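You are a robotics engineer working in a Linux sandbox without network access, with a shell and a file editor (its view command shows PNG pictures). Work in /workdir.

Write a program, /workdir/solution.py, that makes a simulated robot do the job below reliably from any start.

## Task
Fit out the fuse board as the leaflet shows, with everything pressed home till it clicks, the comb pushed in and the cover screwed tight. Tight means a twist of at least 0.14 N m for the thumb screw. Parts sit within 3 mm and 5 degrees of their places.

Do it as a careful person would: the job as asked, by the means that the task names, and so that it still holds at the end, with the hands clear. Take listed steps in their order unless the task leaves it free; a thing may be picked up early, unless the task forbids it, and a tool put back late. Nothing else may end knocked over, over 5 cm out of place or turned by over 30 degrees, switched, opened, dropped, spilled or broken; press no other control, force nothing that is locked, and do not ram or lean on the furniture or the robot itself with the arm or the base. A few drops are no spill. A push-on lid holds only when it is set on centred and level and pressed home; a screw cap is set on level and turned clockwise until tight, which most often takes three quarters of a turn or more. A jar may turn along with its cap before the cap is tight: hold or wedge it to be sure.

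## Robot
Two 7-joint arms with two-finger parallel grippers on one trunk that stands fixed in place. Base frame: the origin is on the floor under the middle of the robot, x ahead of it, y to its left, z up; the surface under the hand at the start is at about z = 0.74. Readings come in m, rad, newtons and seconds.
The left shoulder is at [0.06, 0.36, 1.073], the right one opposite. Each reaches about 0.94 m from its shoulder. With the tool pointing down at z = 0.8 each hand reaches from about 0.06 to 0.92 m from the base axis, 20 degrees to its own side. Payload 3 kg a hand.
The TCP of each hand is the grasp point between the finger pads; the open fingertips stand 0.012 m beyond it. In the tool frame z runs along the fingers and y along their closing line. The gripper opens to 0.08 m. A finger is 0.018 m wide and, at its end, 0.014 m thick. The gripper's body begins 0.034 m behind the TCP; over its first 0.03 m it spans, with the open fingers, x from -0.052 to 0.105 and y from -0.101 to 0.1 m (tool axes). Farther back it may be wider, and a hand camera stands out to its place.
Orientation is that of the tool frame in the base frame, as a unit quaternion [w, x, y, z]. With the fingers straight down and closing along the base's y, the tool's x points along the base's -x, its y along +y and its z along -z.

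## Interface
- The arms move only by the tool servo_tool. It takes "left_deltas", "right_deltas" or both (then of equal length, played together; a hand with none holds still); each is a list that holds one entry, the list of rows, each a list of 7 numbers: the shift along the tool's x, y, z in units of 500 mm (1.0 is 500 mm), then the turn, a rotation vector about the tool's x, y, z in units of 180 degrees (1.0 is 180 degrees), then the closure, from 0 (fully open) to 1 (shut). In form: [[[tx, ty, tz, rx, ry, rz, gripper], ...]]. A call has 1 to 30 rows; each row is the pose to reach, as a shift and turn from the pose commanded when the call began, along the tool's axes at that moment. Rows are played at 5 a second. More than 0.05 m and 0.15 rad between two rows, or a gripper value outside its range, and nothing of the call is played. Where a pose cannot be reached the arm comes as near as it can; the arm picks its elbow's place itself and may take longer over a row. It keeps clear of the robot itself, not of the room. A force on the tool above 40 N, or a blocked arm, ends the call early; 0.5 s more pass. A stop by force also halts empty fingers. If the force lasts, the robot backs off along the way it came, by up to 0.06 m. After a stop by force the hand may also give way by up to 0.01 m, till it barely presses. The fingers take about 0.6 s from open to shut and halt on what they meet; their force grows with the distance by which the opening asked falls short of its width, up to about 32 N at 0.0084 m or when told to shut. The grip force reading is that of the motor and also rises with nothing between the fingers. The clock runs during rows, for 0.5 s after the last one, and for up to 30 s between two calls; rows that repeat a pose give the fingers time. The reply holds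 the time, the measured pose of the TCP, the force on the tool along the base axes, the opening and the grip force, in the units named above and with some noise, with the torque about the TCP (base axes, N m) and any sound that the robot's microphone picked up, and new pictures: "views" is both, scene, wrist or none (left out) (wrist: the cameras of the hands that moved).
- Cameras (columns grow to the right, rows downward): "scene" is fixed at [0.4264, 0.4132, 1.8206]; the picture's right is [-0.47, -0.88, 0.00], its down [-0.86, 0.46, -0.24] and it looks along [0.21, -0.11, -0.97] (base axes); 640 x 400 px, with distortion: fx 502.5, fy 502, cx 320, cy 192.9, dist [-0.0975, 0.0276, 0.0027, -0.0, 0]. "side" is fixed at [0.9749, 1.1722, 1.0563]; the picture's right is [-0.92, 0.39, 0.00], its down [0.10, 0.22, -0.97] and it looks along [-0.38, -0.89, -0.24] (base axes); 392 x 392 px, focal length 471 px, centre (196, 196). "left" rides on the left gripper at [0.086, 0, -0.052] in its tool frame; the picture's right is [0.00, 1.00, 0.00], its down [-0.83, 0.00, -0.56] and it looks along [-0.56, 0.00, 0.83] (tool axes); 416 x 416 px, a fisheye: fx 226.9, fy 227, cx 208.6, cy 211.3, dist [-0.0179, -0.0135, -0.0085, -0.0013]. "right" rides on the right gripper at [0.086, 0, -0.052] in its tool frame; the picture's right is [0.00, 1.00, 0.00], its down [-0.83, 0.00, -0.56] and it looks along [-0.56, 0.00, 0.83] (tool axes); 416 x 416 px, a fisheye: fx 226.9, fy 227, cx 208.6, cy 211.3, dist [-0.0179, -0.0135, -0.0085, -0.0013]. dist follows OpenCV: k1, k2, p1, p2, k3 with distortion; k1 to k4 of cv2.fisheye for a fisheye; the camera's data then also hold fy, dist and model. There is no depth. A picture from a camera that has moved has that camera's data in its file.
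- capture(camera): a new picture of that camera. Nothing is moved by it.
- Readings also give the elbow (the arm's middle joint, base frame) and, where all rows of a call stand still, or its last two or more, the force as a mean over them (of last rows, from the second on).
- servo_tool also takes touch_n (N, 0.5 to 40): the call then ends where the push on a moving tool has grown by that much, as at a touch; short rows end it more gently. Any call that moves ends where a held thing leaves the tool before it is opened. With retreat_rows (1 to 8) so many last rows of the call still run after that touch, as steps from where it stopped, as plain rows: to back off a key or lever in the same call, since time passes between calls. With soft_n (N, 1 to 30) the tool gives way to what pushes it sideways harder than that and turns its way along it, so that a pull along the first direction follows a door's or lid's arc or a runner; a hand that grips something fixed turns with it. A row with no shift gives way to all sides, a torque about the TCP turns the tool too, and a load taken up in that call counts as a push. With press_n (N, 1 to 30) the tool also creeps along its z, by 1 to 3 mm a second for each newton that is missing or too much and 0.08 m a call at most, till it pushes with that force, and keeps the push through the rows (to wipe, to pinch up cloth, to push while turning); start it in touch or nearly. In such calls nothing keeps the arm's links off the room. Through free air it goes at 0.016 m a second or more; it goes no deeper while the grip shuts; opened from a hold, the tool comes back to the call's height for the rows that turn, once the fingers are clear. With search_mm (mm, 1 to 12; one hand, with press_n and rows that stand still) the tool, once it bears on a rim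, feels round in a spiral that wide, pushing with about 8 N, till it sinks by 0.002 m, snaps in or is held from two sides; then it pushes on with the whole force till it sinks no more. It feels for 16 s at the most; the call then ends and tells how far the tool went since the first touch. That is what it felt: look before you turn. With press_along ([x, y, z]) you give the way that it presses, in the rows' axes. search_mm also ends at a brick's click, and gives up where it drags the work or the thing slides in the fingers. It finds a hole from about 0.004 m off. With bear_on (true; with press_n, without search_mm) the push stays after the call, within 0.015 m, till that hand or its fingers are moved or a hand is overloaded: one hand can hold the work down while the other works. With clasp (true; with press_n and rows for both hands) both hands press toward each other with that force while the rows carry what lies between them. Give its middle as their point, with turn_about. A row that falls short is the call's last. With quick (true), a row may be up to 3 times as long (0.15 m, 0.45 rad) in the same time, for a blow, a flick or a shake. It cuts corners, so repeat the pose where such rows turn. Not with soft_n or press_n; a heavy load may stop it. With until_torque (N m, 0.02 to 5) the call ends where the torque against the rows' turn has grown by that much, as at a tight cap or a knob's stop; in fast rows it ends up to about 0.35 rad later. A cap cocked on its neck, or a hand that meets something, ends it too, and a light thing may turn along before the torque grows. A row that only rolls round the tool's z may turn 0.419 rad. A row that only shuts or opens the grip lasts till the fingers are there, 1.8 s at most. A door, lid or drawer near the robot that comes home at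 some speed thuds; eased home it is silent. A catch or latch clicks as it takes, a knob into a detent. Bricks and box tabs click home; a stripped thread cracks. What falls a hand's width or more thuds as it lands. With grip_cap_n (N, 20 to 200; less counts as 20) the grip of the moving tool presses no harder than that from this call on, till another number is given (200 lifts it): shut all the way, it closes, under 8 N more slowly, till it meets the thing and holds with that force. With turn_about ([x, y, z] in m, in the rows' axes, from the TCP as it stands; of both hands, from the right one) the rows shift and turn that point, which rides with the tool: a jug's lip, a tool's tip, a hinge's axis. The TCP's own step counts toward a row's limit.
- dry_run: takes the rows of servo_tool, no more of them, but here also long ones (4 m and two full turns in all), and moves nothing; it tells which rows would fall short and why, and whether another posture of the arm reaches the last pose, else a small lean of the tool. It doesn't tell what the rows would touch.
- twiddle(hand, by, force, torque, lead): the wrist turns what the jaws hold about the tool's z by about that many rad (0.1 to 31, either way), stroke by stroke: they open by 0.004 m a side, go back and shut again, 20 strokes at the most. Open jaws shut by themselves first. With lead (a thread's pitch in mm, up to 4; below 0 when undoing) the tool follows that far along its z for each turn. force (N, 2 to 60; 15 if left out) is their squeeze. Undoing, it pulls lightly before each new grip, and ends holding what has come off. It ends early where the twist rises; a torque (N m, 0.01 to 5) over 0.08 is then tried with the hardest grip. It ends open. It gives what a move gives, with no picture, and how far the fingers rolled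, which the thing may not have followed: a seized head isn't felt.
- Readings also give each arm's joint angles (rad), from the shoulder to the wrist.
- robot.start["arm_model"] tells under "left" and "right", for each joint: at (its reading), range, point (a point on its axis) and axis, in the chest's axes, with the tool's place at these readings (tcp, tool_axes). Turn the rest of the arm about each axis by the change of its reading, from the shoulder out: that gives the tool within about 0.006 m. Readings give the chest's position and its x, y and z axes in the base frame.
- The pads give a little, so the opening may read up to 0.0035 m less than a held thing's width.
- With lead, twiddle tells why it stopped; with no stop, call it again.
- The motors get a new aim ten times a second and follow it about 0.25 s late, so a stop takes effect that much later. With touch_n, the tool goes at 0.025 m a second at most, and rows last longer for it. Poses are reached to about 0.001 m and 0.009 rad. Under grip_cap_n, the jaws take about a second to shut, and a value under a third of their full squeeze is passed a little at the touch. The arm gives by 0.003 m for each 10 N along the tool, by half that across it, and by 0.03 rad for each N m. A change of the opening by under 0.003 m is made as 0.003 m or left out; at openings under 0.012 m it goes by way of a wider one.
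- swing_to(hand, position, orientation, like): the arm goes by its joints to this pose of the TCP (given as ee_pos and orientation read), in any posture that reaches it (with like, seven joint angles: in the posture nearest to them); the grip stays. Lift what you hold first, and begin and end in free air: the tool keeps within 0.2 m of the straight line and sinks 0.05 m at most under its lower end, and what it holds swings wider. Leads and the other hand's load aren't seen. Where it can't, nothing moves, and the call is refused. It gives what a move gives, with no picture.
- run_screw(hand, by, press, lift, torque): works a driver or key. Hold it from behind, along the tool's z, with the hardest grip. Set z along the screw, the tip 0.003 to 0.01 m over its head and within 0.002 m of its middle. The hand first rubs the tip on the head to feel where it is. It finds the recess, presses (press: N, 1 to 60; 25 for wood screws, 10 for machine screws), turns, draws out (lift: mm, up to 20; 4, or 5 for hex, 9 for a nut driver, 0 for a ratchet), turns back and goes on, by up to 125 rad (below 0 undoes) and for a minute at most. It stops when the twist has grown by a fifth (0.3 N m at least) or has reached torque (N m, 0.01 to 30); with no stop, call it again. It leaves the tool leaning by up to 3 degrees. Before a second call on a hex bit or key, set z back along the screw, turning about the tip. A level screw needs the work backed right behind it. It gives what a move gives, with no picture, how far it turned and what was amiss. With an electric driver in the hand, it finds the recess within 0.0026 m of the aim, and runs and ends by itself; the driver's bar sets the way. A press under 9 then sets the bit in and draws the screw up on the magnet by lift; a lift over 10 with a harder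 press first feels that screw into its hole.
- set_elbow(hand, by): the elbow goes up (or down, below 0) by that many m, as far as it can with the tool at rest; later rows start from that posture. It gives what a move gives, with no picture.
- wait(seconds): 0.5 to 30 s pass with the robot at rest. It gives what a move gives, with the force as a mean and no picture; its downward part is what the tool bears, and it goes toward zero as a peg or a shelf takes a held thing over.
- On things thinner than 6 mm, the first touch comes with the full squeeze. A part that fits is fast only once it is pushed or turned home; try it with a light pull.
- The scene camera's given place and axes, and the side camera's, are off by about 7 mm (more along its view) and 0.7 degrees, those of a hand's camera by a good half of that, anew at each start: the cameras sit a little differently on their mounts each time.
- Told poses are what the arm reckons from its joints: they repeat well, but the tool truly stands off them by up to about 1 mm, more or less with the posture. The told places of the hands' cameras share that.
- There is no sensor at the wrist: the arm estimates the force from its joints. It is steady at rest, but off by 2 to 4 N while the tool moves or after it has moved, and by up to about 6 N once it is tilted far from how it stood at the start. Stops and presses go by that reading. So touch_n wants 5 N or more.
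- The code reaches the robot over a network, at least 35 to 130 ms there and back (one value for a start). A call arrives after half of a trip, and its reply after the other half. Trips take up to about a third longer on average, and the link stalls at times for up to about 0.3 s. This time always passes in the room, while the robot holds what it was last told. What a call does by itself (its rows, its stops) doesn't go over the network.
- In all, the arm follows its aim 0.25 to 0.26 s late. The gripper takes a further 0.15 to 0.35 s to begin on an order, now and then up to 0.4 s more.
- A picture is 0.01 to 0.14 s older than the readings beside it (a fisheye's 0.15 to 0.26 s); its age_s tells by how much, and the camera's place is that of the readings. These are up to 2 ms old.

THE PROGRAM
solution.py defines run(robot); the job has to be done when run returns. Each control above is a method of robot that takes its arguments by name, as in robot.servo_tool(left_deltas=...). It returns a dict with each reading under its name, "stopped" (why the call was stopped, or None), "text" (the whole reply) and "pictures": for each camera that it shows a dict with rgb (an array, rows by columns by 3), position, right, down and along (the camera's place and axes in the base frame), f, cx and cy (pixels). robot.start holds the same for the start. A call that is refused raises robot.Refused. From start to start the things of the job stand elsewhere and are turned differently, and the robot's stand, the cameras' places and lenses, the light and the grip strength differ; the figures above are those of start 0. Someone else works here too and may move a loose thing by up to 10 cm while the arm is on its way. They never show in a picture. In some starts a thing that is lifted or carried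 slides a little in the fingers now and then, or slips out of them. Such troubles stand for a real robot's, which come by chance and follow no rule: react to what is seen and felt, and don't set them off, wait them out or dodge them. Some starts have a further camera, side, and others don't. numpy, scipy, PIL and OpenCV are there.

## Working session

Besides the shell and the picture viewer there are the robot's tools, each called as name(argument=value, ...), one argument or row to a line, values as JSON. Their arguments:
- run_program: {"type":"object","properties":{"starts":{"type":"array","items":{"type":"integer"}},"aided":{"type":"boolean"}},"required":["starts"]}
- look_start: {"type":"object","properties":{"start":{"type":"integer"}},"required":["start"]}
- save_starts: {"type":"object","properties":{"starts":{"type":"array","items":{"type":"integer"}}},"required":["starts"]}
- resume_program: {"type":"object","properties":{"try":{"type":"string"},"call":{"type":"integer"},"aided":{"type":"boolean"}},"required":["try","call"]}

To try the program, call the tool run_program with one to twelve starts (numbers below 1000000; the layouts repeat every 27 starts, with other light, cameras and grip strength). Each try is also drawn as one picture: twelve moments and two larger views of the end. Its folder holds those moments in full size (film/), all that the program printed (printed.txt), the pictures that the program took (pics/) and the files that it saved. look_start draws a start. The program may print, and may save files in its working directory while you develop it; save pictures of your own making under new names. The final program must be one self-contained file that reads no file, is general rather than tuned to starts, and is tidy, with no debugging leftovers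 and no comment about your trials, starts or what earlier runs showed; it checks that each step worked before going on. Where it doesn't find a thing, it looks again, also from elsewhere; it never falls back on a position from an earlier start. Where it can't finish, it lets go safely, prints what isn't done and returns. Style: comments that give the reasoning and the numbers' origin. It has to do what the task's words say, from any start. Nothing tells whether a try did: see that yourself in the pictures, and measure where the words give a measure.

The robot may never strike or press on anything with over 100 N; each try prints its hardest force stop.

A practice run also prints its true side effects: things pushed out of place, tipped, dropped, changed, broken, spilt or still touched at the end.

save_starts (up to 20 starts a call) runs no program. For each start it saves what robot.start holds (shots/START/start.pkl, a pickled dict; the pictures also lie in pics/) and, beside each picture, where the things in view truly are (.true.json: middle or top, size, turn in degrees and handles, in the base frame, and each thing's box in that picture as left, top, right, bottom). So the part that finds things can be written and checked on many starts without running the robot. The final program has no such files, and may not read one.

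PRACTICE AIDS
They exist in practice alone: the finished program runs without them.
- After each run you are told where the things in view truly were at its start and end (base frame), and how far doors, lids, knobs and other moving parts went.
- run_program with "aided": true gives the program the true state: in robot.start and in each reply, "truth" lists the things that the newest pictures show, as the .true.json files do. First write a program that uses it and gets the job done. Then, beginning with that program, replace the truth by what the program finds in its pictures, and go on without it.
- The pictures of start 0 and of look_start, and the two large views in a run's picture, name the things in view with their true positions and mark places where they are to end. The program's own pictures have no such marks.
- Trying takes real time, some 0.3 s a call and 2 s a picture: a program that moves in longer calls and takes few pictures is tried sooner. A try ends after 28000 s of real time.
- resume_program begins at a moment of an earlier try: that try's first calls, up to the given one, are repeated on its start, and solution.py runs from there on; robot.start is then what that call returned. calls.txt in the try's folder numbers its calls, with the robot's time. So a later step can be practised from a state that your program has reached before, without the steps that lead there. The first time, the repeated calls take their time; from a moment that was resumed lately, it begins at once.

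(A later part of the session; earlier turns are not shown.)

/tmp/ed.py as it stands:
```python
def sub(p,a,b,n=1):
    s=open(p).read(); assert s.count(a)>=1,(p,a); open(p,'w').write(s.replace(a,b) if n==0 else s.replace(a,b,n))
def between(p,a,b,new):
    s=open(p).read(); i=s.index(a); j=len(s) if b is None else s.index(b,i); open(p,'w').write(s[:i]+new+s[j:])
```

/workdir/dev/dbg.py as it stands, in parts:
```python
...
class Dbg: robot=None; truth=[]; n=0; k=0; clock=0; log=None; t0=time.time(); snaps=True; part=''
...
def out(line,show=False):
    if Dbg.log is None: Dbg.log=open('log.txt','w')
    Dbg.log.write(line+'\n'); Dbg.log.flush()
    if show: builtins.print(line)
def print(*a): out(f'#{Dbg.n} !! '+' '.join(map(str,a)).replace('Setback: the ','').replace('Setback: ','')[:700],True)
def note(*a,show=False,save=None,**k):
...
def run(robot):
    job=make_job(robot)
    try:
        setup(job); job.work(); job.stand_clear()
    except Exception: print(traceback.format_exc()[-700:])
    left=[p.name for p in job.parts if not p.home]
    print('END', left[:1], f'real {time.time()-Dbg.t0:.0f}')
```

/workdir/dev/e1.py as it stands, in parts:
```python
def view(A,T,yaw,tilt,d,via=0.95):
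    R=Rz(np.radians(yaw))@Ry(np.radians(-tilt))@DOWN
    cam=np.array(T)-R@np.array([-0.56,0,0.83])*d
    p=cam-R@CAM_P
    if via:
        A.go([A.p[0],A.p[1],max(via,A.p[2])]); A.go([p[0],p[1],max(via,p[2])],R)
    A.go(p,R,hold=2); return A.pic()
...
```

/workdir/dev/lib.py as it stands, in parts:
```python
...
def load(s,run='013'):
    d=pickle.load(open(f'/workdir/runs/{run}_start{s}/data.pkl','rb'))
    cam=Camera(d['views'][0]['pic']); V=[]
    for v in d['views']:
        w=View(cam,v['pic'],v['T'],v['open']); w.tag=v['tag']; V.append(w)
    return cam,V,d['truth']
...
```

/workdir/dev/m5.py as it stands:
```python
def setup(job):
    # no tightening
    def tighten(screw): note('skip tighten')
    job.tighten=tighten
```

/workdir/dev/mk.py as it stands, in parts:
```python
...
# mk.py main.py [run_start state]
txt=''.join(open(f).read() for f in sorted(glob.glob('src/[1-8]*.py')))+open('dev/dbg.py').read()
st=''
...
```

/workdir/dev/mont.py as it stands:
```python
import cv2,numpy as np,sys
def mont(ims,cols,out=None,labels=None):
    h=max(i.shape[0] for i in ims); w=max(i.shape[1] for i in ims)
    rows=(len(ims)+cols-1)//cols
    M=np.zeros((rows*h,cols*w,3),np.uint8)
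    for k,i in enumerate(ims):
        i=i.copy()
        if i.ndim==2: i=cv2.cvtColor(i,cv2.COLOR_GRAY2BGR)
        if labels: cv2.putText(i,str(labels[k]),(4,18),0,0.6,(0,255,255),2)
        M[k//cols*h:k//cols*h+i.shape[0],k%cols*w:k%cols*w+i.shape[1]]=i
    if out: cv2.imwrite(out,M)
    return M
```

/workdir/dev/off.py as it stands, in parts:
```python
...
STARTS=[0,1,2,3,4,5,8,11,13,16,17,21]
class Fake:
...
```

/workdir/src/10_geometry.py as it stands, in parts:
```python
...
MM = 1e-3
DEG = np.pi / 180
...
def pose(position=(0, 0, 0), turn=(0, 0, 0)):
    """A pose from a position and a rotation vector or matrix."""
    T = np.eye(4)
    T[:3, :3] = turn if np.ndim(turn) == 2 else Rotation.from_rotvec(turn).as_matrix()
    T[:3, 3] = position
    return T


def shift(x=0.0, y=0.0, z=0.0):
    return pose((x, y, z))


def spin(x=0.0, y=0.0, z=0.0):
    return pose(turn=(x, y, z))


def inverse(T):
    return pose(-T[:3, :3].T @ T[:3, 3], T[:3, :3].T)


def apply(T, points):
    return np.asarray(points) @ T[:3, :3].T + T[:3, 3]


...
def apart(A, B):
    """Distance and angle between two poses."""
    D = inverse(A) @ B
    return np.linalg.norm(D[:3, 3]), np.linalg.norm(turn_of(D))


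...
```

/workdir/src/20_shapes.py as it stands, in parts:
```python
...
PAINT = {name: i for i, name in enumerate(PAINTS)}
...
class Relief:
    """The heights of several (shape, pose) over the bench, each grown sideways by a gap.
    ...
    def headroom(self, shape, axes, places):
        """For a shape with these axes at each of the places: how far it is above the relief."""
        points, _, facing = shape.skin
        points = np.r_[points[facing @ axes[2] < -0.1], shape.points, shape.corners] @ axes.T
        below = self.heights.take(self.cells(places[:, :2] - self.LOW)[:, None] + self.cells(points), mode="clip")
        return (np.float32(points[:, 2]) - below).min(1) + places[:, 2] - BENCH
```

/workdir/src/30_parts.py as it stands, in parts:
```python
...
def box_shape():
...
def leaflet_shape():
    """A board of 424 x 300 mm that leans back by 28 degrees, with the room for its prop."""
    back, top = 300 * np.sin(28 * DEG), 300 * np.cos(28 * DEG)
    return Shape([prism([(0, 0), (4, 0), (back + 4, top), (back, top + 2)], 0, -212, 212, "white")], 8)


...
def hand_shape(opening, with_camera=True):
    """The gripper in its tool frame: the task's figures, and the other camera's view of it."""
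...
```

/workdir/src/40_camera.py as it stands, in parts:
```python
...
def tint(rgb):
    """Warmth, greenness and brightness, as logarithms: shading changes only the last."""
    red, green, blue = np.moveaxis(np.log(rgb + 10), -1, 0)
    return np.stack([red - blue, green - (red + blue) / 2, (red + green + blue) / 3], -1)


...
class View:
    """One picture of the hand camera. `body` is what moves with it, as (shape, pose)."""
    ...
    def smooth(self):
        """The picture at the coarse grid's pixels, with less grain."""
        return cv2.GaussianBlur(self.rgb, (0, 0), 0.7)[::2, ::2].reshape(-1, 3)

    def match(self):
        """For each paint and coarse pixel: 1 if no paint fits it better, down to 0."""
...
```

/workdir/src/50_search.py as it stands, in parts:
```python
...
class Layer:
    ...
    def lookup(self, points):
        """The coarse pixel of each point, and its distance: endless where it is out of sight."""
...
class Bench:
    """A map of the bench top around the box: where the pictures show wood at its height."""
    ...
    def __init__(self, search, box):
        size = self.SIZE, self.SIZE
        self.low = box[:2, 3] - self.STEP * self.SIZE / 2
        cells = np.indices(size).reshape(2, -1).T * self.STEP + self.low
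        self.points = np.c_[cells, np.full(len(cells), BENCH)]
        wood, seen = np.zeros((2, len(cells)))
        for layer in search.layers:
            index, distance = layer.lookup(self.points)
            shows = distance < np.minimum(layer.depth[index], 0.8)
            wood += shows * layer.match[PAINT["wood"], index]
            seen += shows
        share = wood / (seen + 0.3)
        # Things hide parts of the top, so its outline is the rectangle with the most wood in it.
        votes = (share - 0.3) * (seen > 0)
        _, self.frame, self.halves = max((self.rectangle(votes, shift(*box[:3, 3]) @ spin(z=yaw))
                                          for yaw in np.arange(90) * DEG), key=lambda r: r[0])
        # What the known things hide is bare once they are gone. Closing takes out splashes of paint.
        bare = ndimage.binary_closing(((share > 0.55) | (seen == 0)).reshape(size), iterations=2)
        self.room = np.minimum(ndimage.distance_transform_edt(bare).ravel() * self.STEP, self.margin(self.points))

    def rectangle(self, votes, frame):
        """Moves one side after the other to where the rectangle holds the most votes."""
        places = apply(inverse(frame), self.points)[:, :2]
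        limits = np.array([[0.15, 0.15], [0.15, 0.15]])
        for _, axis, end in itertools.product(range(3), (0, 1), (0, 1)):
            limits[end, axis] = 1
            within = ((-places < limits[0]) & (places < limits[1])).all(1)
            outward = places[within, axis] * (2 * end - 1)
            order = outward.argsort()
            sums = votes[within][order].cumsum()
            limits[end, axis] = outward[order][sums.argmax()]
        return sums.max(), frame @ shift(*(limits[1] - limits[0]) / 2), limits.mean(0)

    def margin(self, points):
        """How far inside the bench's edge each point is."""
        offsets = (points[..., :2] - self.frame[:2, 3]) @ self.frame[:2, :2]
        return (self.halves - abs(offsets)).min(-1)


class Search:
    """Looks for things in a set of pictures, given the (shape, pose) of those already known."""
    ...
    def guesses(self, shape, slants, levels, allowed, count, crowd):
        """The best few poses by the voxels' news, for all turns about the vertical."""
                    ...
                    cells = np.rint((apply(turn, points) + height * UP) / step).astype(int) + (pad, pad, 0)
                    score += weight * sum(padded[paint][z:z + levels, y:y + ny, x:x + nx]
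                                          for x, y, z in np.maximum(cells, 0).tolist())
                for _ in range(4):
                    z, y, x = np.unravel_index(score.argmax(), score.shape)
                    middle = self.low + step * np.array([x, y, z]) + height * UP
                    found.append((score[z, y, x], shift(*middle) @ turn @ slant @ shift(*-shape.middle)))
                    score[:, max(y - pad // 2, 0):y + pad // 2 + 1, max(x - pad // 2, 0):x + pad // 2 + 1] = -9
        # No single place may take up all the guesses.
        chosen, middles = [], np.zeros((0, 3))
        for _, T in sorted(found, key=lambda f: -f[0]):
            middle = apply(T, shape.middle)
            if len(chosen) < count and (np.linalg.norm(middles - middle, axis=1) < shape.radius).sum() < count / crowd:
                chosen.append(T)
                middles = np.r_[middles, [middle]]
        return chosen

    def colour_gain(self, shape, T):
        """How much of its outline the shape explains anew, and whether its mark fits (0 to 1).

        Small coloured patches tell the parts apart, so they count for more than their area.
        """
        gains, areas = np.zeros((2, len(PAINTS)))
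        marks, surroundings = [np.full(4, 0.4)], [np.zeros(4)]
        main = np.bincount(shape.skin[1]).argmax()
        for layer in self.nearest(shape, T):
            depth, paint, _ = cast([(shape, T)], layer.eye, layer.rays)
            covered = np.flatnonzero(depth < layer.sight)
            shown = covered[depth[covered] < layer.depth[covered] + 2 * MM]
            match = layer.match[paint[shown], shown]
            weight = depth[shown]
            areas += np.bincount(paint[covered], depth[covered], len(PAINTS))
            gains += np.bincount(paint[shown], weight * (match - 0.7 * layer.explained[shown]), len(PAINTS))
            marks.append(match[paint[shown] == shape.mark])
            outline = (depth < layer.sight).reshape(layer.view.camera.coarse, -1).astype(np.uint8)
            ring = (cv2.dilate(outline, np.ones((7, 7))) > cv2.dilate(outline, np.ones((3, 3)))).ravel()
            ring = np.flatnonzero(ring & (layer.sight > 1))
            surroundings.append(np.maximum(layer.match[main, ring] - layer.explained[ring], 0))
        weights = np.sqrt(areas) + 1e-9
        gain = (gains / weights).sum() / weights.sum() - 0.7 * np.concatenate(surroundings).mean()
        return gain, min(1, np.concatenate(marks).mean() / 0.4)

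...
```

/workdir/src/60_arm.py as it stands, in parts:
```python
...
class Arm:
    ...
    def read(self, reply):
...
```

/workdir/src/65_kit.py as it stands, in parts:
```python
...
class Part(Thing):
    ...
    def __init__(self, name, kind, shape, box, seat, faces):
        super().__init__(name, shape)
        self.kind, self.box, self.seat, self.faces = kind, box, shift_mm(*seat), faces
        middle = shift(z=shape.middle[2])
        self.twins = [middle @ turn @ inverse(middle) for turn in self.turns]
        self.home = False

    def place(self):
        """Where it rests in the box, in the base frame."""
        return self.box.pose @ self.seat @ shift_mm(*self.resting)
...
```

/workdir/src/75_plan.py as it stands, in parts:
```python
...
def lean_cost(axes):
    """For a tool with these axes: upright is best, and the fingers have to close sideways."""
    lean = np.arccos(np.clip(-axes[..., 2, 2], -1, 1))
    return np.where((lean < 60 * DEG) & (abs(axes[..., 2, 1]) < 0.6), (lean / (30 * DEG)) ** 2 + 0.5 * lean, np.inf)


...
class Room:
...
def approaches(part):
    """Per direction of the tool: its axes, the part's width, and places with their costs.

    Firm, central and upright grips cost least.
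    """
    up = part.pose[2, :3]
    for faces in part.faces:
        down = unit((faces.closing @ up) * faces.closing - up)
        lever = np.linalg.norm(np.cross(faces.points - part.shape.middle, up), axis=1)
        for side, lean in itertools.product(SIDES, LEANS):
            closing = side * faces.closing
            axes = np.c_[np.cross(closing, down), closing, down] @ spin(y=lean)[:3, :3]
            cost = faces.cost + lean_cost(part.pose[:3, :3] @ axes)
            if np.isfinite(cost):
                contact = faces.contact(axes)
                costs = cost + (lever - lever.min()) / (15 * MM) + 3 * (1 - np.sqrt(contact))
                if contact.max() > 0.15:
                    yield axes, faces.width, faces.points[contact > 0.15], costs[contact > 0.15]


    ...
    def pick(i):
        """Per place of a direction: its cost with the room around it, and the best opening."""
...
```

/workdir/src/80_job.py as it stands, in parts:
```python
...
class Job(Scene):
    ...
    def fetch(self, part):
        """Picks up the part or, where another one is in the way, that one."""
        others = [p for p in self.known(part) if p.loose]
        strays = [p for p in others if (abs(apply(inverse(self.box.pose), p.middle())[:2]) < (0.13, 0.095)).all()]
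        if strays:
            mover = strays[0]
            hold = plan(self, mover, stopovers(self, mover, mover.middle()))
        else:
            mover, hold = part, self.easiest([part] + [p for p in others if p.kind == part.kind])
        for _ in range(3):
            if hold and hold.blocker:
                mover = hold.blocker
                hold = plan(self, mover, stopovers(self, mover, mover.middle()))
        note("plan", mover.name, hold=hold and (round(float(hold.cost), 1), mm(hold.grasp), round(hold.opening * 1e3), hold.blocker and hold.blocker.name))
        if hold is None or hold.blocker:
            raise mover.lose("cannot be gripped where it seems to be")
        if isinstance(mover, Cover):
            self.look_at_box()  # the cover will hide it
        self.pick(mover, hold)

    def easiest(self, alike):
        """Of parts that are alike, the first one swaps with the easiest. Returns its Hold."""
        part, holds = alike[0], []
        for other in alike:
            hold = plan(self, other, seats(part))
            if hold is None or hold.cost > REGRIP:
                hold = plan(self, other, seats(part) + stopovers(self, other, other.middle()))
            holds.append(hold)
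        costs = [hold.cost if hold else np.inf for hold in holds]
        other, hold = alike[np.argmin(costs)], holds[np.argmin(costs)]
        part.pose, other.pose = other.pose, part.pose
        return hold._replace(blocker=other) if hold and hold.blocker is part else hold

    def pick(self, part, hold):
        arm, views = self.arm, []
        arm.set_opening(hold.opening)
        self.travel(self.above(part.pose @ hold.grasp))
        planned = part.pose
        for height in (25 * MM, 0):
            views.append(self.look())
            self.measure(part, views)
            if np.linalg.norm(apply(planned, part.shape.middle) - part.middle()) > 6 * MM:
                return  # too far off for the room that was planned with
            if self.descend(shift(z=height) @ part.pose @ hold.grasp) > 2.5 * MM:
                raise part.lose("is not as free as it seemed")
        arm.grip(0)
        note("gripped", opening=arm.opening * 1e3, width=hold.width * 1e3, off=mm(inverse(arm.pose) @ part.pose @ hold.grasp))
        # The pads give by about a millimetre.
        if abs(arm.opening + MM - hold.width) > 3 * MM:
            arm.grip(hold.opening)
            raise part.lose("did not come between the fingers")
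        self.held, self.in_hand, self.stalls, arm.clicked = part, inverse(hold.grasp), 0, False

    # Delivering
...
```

View /tmp/a.png

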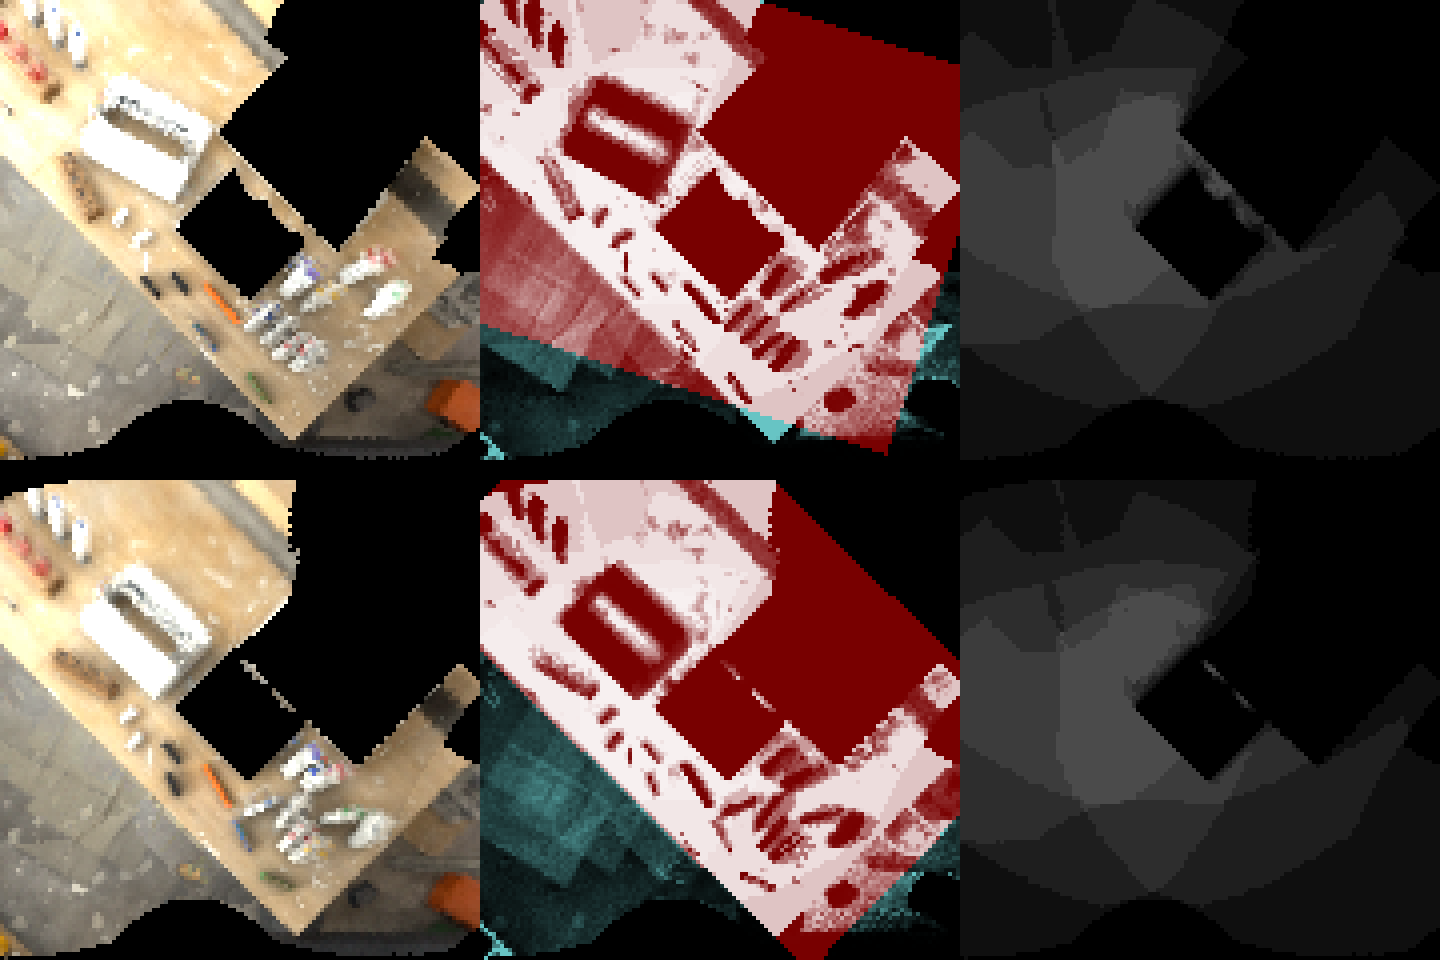

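```bash
cd /workdir && cat > dev/lg.sh <<'EOF'
#!/bin/bash
# lg.sh run from to [all]
d=$(ls -d runs/$1* | head -1)
awk -v a=$2 -v b=$3 -v all=$4 '{n=$1; sub("#","",n); if (n+0>=a && n+0<=b && (all!="" || substr($0,1,1)=="#")) print}' $d/log.txt | sed -E 's/np\.float(64|32)\(([^)]*)\)/\2/g; s/array\(//g; s/ +/ /g; s/\[ /[/g; s/-?0\.([] ,])/0\1/g; s/merit=/m/; s/edges=/e/; s/moved=//' | cut -c1-${W:-170}
EOF
chmod +x dev/lg.sh; dev/lg.sh 022_start3 37 141 | grep -v 'review '
```

```text
#39 measure grey breaker 7 m1.54 e0.69 [0.3 0.5 0 0 0 0 ]
#41 measure grey breaker 7 m1.51 e0.68 [-0.1 -0.1 0 0 0 0 ]
#43 gripped opening=44.7 width=44.85 off=[-0.9 0.4 0 -0.3 0 0 ]
#46 hold grey breaker 7 m1.45 e0.6 drift=1.91 [-1.4 -0.5 -0.3 0 0.4 -0.1]
#47 set down grey breaker 7 at=[508.8 107.8 740 0 0 150.5]
#49 plan neutral bar hold=(4.1, [0 , 0 , 18.5, 179.3, 0 , -15.7]), 26, None)
#52 measure neutral bar m0.88 e0.52 [-1. 0 0 0 0 0.1]
#54 measure neutral bar m0.98 e0.56 [-0.1 -0.2 0 0 0 0.2]
#56 gripped opening=11.2 width=12.0 off=[-0.2 0.7 0.3 -0.3 0.3 0.1]
#59 hold neutral bar m1.02 e0.4 drift=1.67 [-0.2 -0.3 -0.4 -0.2 0.8 -0.1]
#59 measure box m1.28 e0.53 [0.3 0.4 0 0 0 0 ]
#61 hold neutral bar m0.84 e0.35 drift=1.2 [0.2 0 -0.8 0 0.3 -0.1]
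#61 measure box m1.18 e0.49 [-0.2 0 0 0 0 0.1]
#63 lowered proud=1.9 entry=[0 -0.2 3.2 16. 0 0 ] at=[-0.4 0.3 3.6 15.7 -0.1 0.1]
#67 measure box m1.26 e0.5 [0.2 -0.1 0 0 0 0.1]
#67 measure neutral bar m1.21 e0.38 [0.4 1.2 0 0 0 1.2]
#67 confirm neutral bar offset=[0.4 1.2 1.5 0 0 1.2]
#68 touch tool=[0.2 0 -2.9 -0.2 0.3 -0.3]
#69 pressed clicked=True
#70 fingertips proud=1.81
#71 HOME neutral bar 
#71 STATE 1 real=116.62
#94 seek earth bar found=[(1.22, [318.9, 150.9, 740.0, 0.0, -0.0, 66.6]), (1.19, [319.0, 151.0, 741.2, 0.7, -0.4, 66.8]), (1.19, [319.0, 151.0, 741.2, 0.7, -0.5, 66.8])]
#94 plan yellow breaker 5 hold=(4.2, [0 , 0 , 62.4, 180 , 0 , 0 ]), 59, None)
#96 measure yellow breaker 5 m1.06 e0.74 [0.4 -0.5 0 0 0 0 ]
#98 measure yellow breaker 5 m1.01 e0.72 [0.1 0.1 0 0 0 0 ]
#100 gripped opening=44.7 width=44.85 off=[-0.1 0.3 -0.6 0.2 -0.2 0.3]
#102 !! part has slipped out of the fingers
#110 seek yellow breaker 5 found=[(1.26, [398.6, 89.7, 740.0, -0.0, -0.0, -136.5]), (1.19, [398.5, 89.6, 739.7, -0.2, 0.0, -136.5])]
#110 plan yellow breaker 5 hold=(4.2, [0 , 0 , 62.4, 180 , 0 , 0 ]), 59, None)
#113 measure yellow breaker 5 m1.03 e0.75 [0.2 0.2 0 0 0 0 ]
#115 measure yellow breaker 5 m0.98 e0.74 [0.1 -0.1 0 0 0 0 ]
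#117 gripped opening=44.7 width=44.85 off=[0.2 -0.2 -0.4 0 0.1 0.1]
#119 !! part has slipped out of the fingers
#127 seek yellow breaker 5 found=[(0.56, [390.4, 130.1, 740.0, -0.0, -0.0, -127.2]), (0.41, [215.4, -71.1, 879.5, 96.7, 146.4, -25.9]), (1.11, [375.2, 113.8, 742.7, -25.1
#127 plan earth bar hold=(7.2, [-40.5, 0 , 18.5, 179.3, 0 , 15.7]), 26, None)
#130 measure earth bar m0.4 e0.56 [0.5 -0.5 0 0 0 -0.1]
#130 !! earth bar is not where it was
#138 seek earth bar found=[(1.26, [318.9, 150.6, 740.0, 0.0, -0.0, -112.9]), (1.21, [319.3, 150.5, 740.6, 0.9, -1.9, -113.0])]
#138 plan earth bar hold=(7.2, [37.5, 0 , 21.5, 0 , -170 , 0 ]), 26, None)
#141 measure earth bar m0.32 e0.5 [-0.5 0.2 0 0 0 -0.1]
#141 !! earth bar is not where it was
```

```bash
cd /workdir && python - <<'EOF'
exec(open('/tmp/ed.py').read())
between('src/50_search.py','''        wood, seen = np.zeros((2, len(cells)))''','''    def margin(self''','''        wood, seen = np.zeros((2, len(cells)))
        for layer in search.layers:
            index, distance = layer.lookup(self.points)
            shows = distance < np.minimum(layer.depth[index], 0.8)
            # Parts of the floor have the wood's hue, but only half its brightness.
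            bright = (tint(layer.view.smooth[index] * layer.view.camera.gain)[:, 2] - 4.2) / 0.3
            wood += shows * layer.match[PAINT["wood"], index] * bright.clip(0, 1)
            seen += shows
        share, seen = (wood / (seen + 1e-9)).reshape(size), seen.reshape(size) > 0
        slopes = np.stack(np.gradient(share), -1) * ndimage.binary_erosion(seen)[..., None]

        def edge(bearing):
            """The line across this bearing where the wood ends most clearly: for how many cells, and how far off."""
            outward = spin(z=bearing * DEG)[:2, 0]
            lines = np.rint((cells - box[:2, 3]) @ outward / self.STEP).astype(int).clip(0)
            drops = np.convolve(np.bincount(lines, -slopes.reshape(-1, 2) @ outward), (0.5, 1, 0.5), "same")
            drops[:15] = 0  # nearer than the box's corners
            return (drops.max(), drops.argmax() * self.STEP) if drops.max() > 15 else (0, 1)

        # The top is a rectangle; a side that shows no edge runs on out of reach.
        edges = np.array([edge(bearing) for bearing in range(360)]).reshape(4, 90, 2)
        yaw = edges[..., 0].sum(0).argmax()
        ahead, behind = edges[:, yaw, 1].reshape(2, 2)
        self.frame = shift(*box[:3, 3]) @ spin(z=yaw * DEG) @ shift(*(ahead - behind) / 2)
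        self.halves = (ahead + behind) / 2
        # What the known things hide is bare once they are gone. Closing takes out splashes of paint.
        bare = ndimage.binary_closing((share > 0.5) | ~seen, iterations=2)
        self.room = np.minimum(ndimage.distance_transform_edt(bare).ravel() * self.STEP, self.margin(self.points))

''')
sub('src/50_search.py','''        # No single place may take up all the guesses.
        chosen, middles = [], np.zeros((0, 3))
        for _, T in sorted(found, key=lambda f: -f[0]):
            middle = apply(T, shape.middle)
            if len(chosen) < count and (np.linalg.norm(middles - middle, axis=1) < shape.radius).sum() < count / crowd:
''','''        # No single place may take up all the guesses, and nothing hangs in the air.
        chosen, middles = [], np.zeros((0, 3))
        below = Relief(self.known if levels > 1 else [], step)
        for _, T in sorted(found, key=lambda f: -f[0]):
            middle = apply(T, shape.middle)
            if (len(chosen) < count and (np.linalg.norm(middles - middle, axis=1) < shape.radius).sum() < count / crowd
                    and below.headroom(shape, T[:3, :3], T[None, :3, 3])[0] < 2.5 * step):
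''')
sub('src/50_search.py','''        marks, surroundings = [np.full(4, 0.4)], [np.zeros(4)]
''','''        marked, marks, surroundings = 0.4 * 2, 2, [np.zeros(4)]
''')
sub('src/50_search.py','''            marks.append(match[paint[shown] == shape.mark])
''','''            # A narrow strip of the mark's colour is blurred into its neighbours, and counts for little.
            inner = cv2.blur(np.float32(paint == shape.mark).reshape(layer.view.camera.coarse, -1), (3, 3)).ravel()[shown] ** 4
            marked, marks = marked + inner @ match, marks + inner.sum()
''')
sub('src/50_search.py','''        return gain, min(1, np.concatenate(marks).mean() / 0.4)''','''        return gain, min(1, marked / marks / 0.4)''')
EOF
cat > dev/s1.py <<'EOF'
# survey offline on saved data
exec(open('dev/off.py').read())
def load13(s):
    d=pickle.load(open(f'/workdir/runs/013_start{s}/data.pkl','rb')); job=Job(Fake(s)); V=[]
    for v in d['views']:
        w=View(job.camera,v['pic'],[(hand_shape(round(v['open']/MM),False),v['T'])]); w.tag=v['tag']; V.append(w)
    return job,V,d['truth']
if __name__=='__main__':
    ims=[]
    for s in STARTS:
        job,V,truth=load13(s); e,g,Ts=pickle.load(open(f'/tmp/found{s}.pkl','rb')); job.camera.error,job.camera.gain=e,g
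        if s==0: print([v.tag for v in V])
        V=V[:16]
        se=Search(V,[(box_shape(),Ts[0]),(leaflet_shape(),Ts[1])]); b=Bench(se,Ts[0])
        cols=[]
        for layer in se.layers:
            index, distance = layer.lookup(b.points); shows = distance < np.minimum(layer.depth[index], 0.8)
            cols.append(np.where(shows[:,None],layer.view.smooth[index]*job.camera.gain,np.nan))
        c=np.nan_to_num(np.nanmedian(cols,0))[:,::-1]*1.3; m=b.margin(b.points); c[m<0]=c[m<0]*(1,.6,.6)+(60,0,0); c[b.room>0.04]*=(1,1.2,1)
        ims.append(cv2.resize(np.clip(c,0,255).astype(np.uint8).reshape(120,120,-1)[::-1,::-1],None,fx=3,fy=3,interpolation=cv2.INTER_NEAREST))
    mont(ims,4,'/tmp/a.png',[str(s) for s in STARTS])
EOF
python dev/s1.py 2>&1 | grep -v -i 'warn\|nanmedian'
```

```text
['high', 'high', 'high', 'high', 'high', 'high', 'high', 'high', 'box', 'box', 'box', 'box', 'box', 'box', 'box', 'low', 'low', 'low', 'low', 'low', 'low', 'low', 'low', 'low', 'low']
```

View /tmp/a.png

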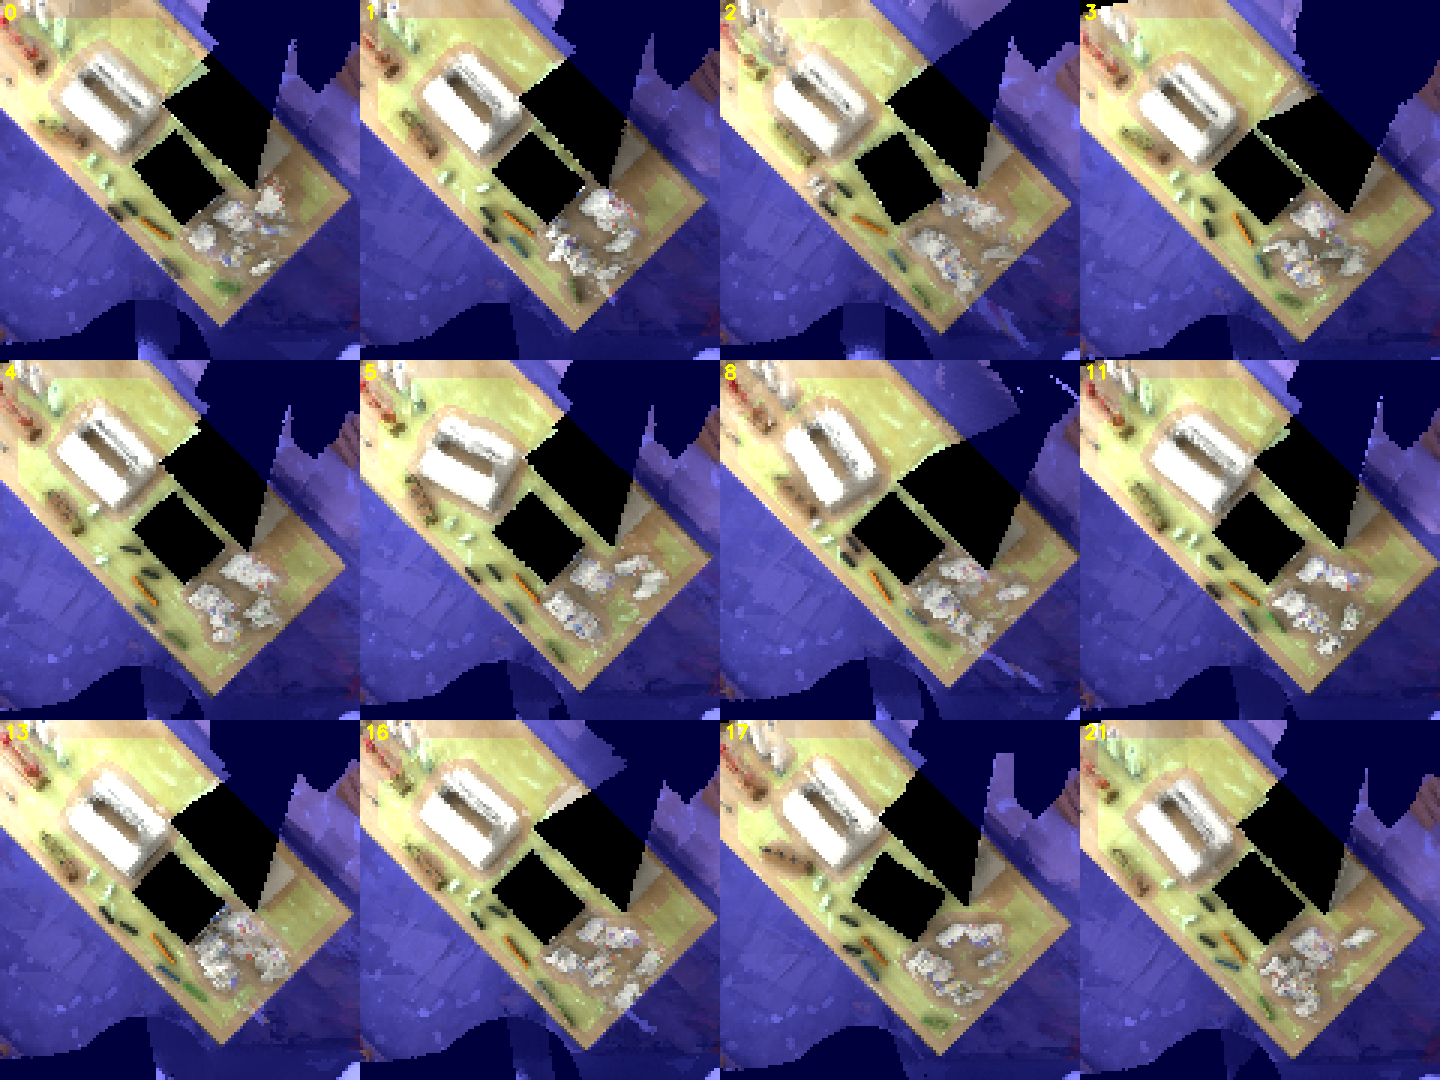

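```bash
cd /workdir && python - <<'EOF'
exec(open('/tmp/ed.py').read())
sub('src/50_search.py','''        wood, seen = np.zeros((2, len(cells)))
''','''        wood, bright_wood, seen = np.zeros((3, len(cells)))
''')
sub('src/50_search.py','''            wood += shows * layer.match[PAINT["wood"], index] * bright.clip(0, 1)
            seen += shows
        share, seen = (wood / (seen + 1e-9)).reshape(size), seen.reshape(size) > 0
        slopes = np.stack(np.gradient(share), -1) * ndimage.binary_erosion(seen)[..., None]
''','''            wood += shows * layer.match[PAINT["wood"], index]
            bright_wood += shows * layer.match[PAINT["wood"], index] * bright.clip(0, 1)
            seen += shows
        wood, bright_wood, seen = (a.reshape(size) for a in (wood, bright_wood, seen))
        slopes = np.stack(np.gradient(bright_wood / (seen + 1e-9)), -1) * ndimage.binary_erosion(seen)[..., None]
''')
sub('src/50_search.py','''ndimage.binary_closing((share > 0.5) | ~seen, iterations=2)''','''ndimage.binary_closing(wood >= 0.55 * seen, iterations=2)''')
sub('src/65_kit.py','''        self.home = False

''','''        self.home = False
        self.tried = []  # tool poses at which it could not be gripped

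''')
sub('src/75_plan.py','''    Firm, central and upright grips cost least.
''','''    Firm, central and upright grips cost least, and one that has failed is not tried again soon.
''')
sub('src/75_plan.py','''            cost = faces.cost + lean_cost(part.pose[:3, :3] @ axes)
''','''            cost = faces.cost + lean_cost(part.pose[:3, :3] @ axes)
            misses = [apart(T, part.pose @ pose(part.shape.middle, axes)) for T in part.tried]
            cost += 2 * sum(distance < part.shape.radius + 0.01 and angle < 15 * DEG for distance, angle in misses)
''')
sub('src/80_job.py','''        self.pick(mover, hold)
''','''        tool = mover.pose @ hold.grasp
        try:
            self.pick(mover, hold)
        except Setback:
            mover.tried.append(tool)
            raise
''')
sub('src/80_job.py','''        part.pose, other.pose = other.pose, part.pose
''','''        part.pose, other.pose, part.tried, other.tried = other.pose, part.pose, other.tried, part.tried
''')
sub('src/80_job.py','''        self.held, self.in_hand, self.stalls, arm.clicked = part, inverse(hold.grasp), 0, False
''','''        self.held, self.in_hand, self.stalls, arm.clicked, part.tried = part, inverse(hold.grasp), 0, False, []
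''')
sub('dev/dbg.py','''def print(*a): out(f'#{Dbg.n} !! '+' '.join(map(str,a)).replace('Setback: the ','').replace('Setback: ','')[:700],True)''','''def print(*a): Dbg.sb=getattr(Dbg,'sb',0)+1; out(f'#{Dbg.n} !! '+' '.join(map(str,a)).replace('Setback: the ','').replace('Setback: ','')[:900],a[0]=='END')''')
sub('dev/dbg.py','''    print('END', left[:1], f'real {time.time()-Dbg.t0:.0f}')''','''    print('END', left[:1], f'real {time.time()-Dbg.t0:.0f} setbacks',getattr(Dbg,'sb',0))''')
sub('dev/dbg.py','''traceback.format_exc()[-700:]''','''traceback.format_exc()[-900:].replace('\\n',' | ')''')
EOF
python dev/mk.py dev/m5.py
```

```text
(no output)
```

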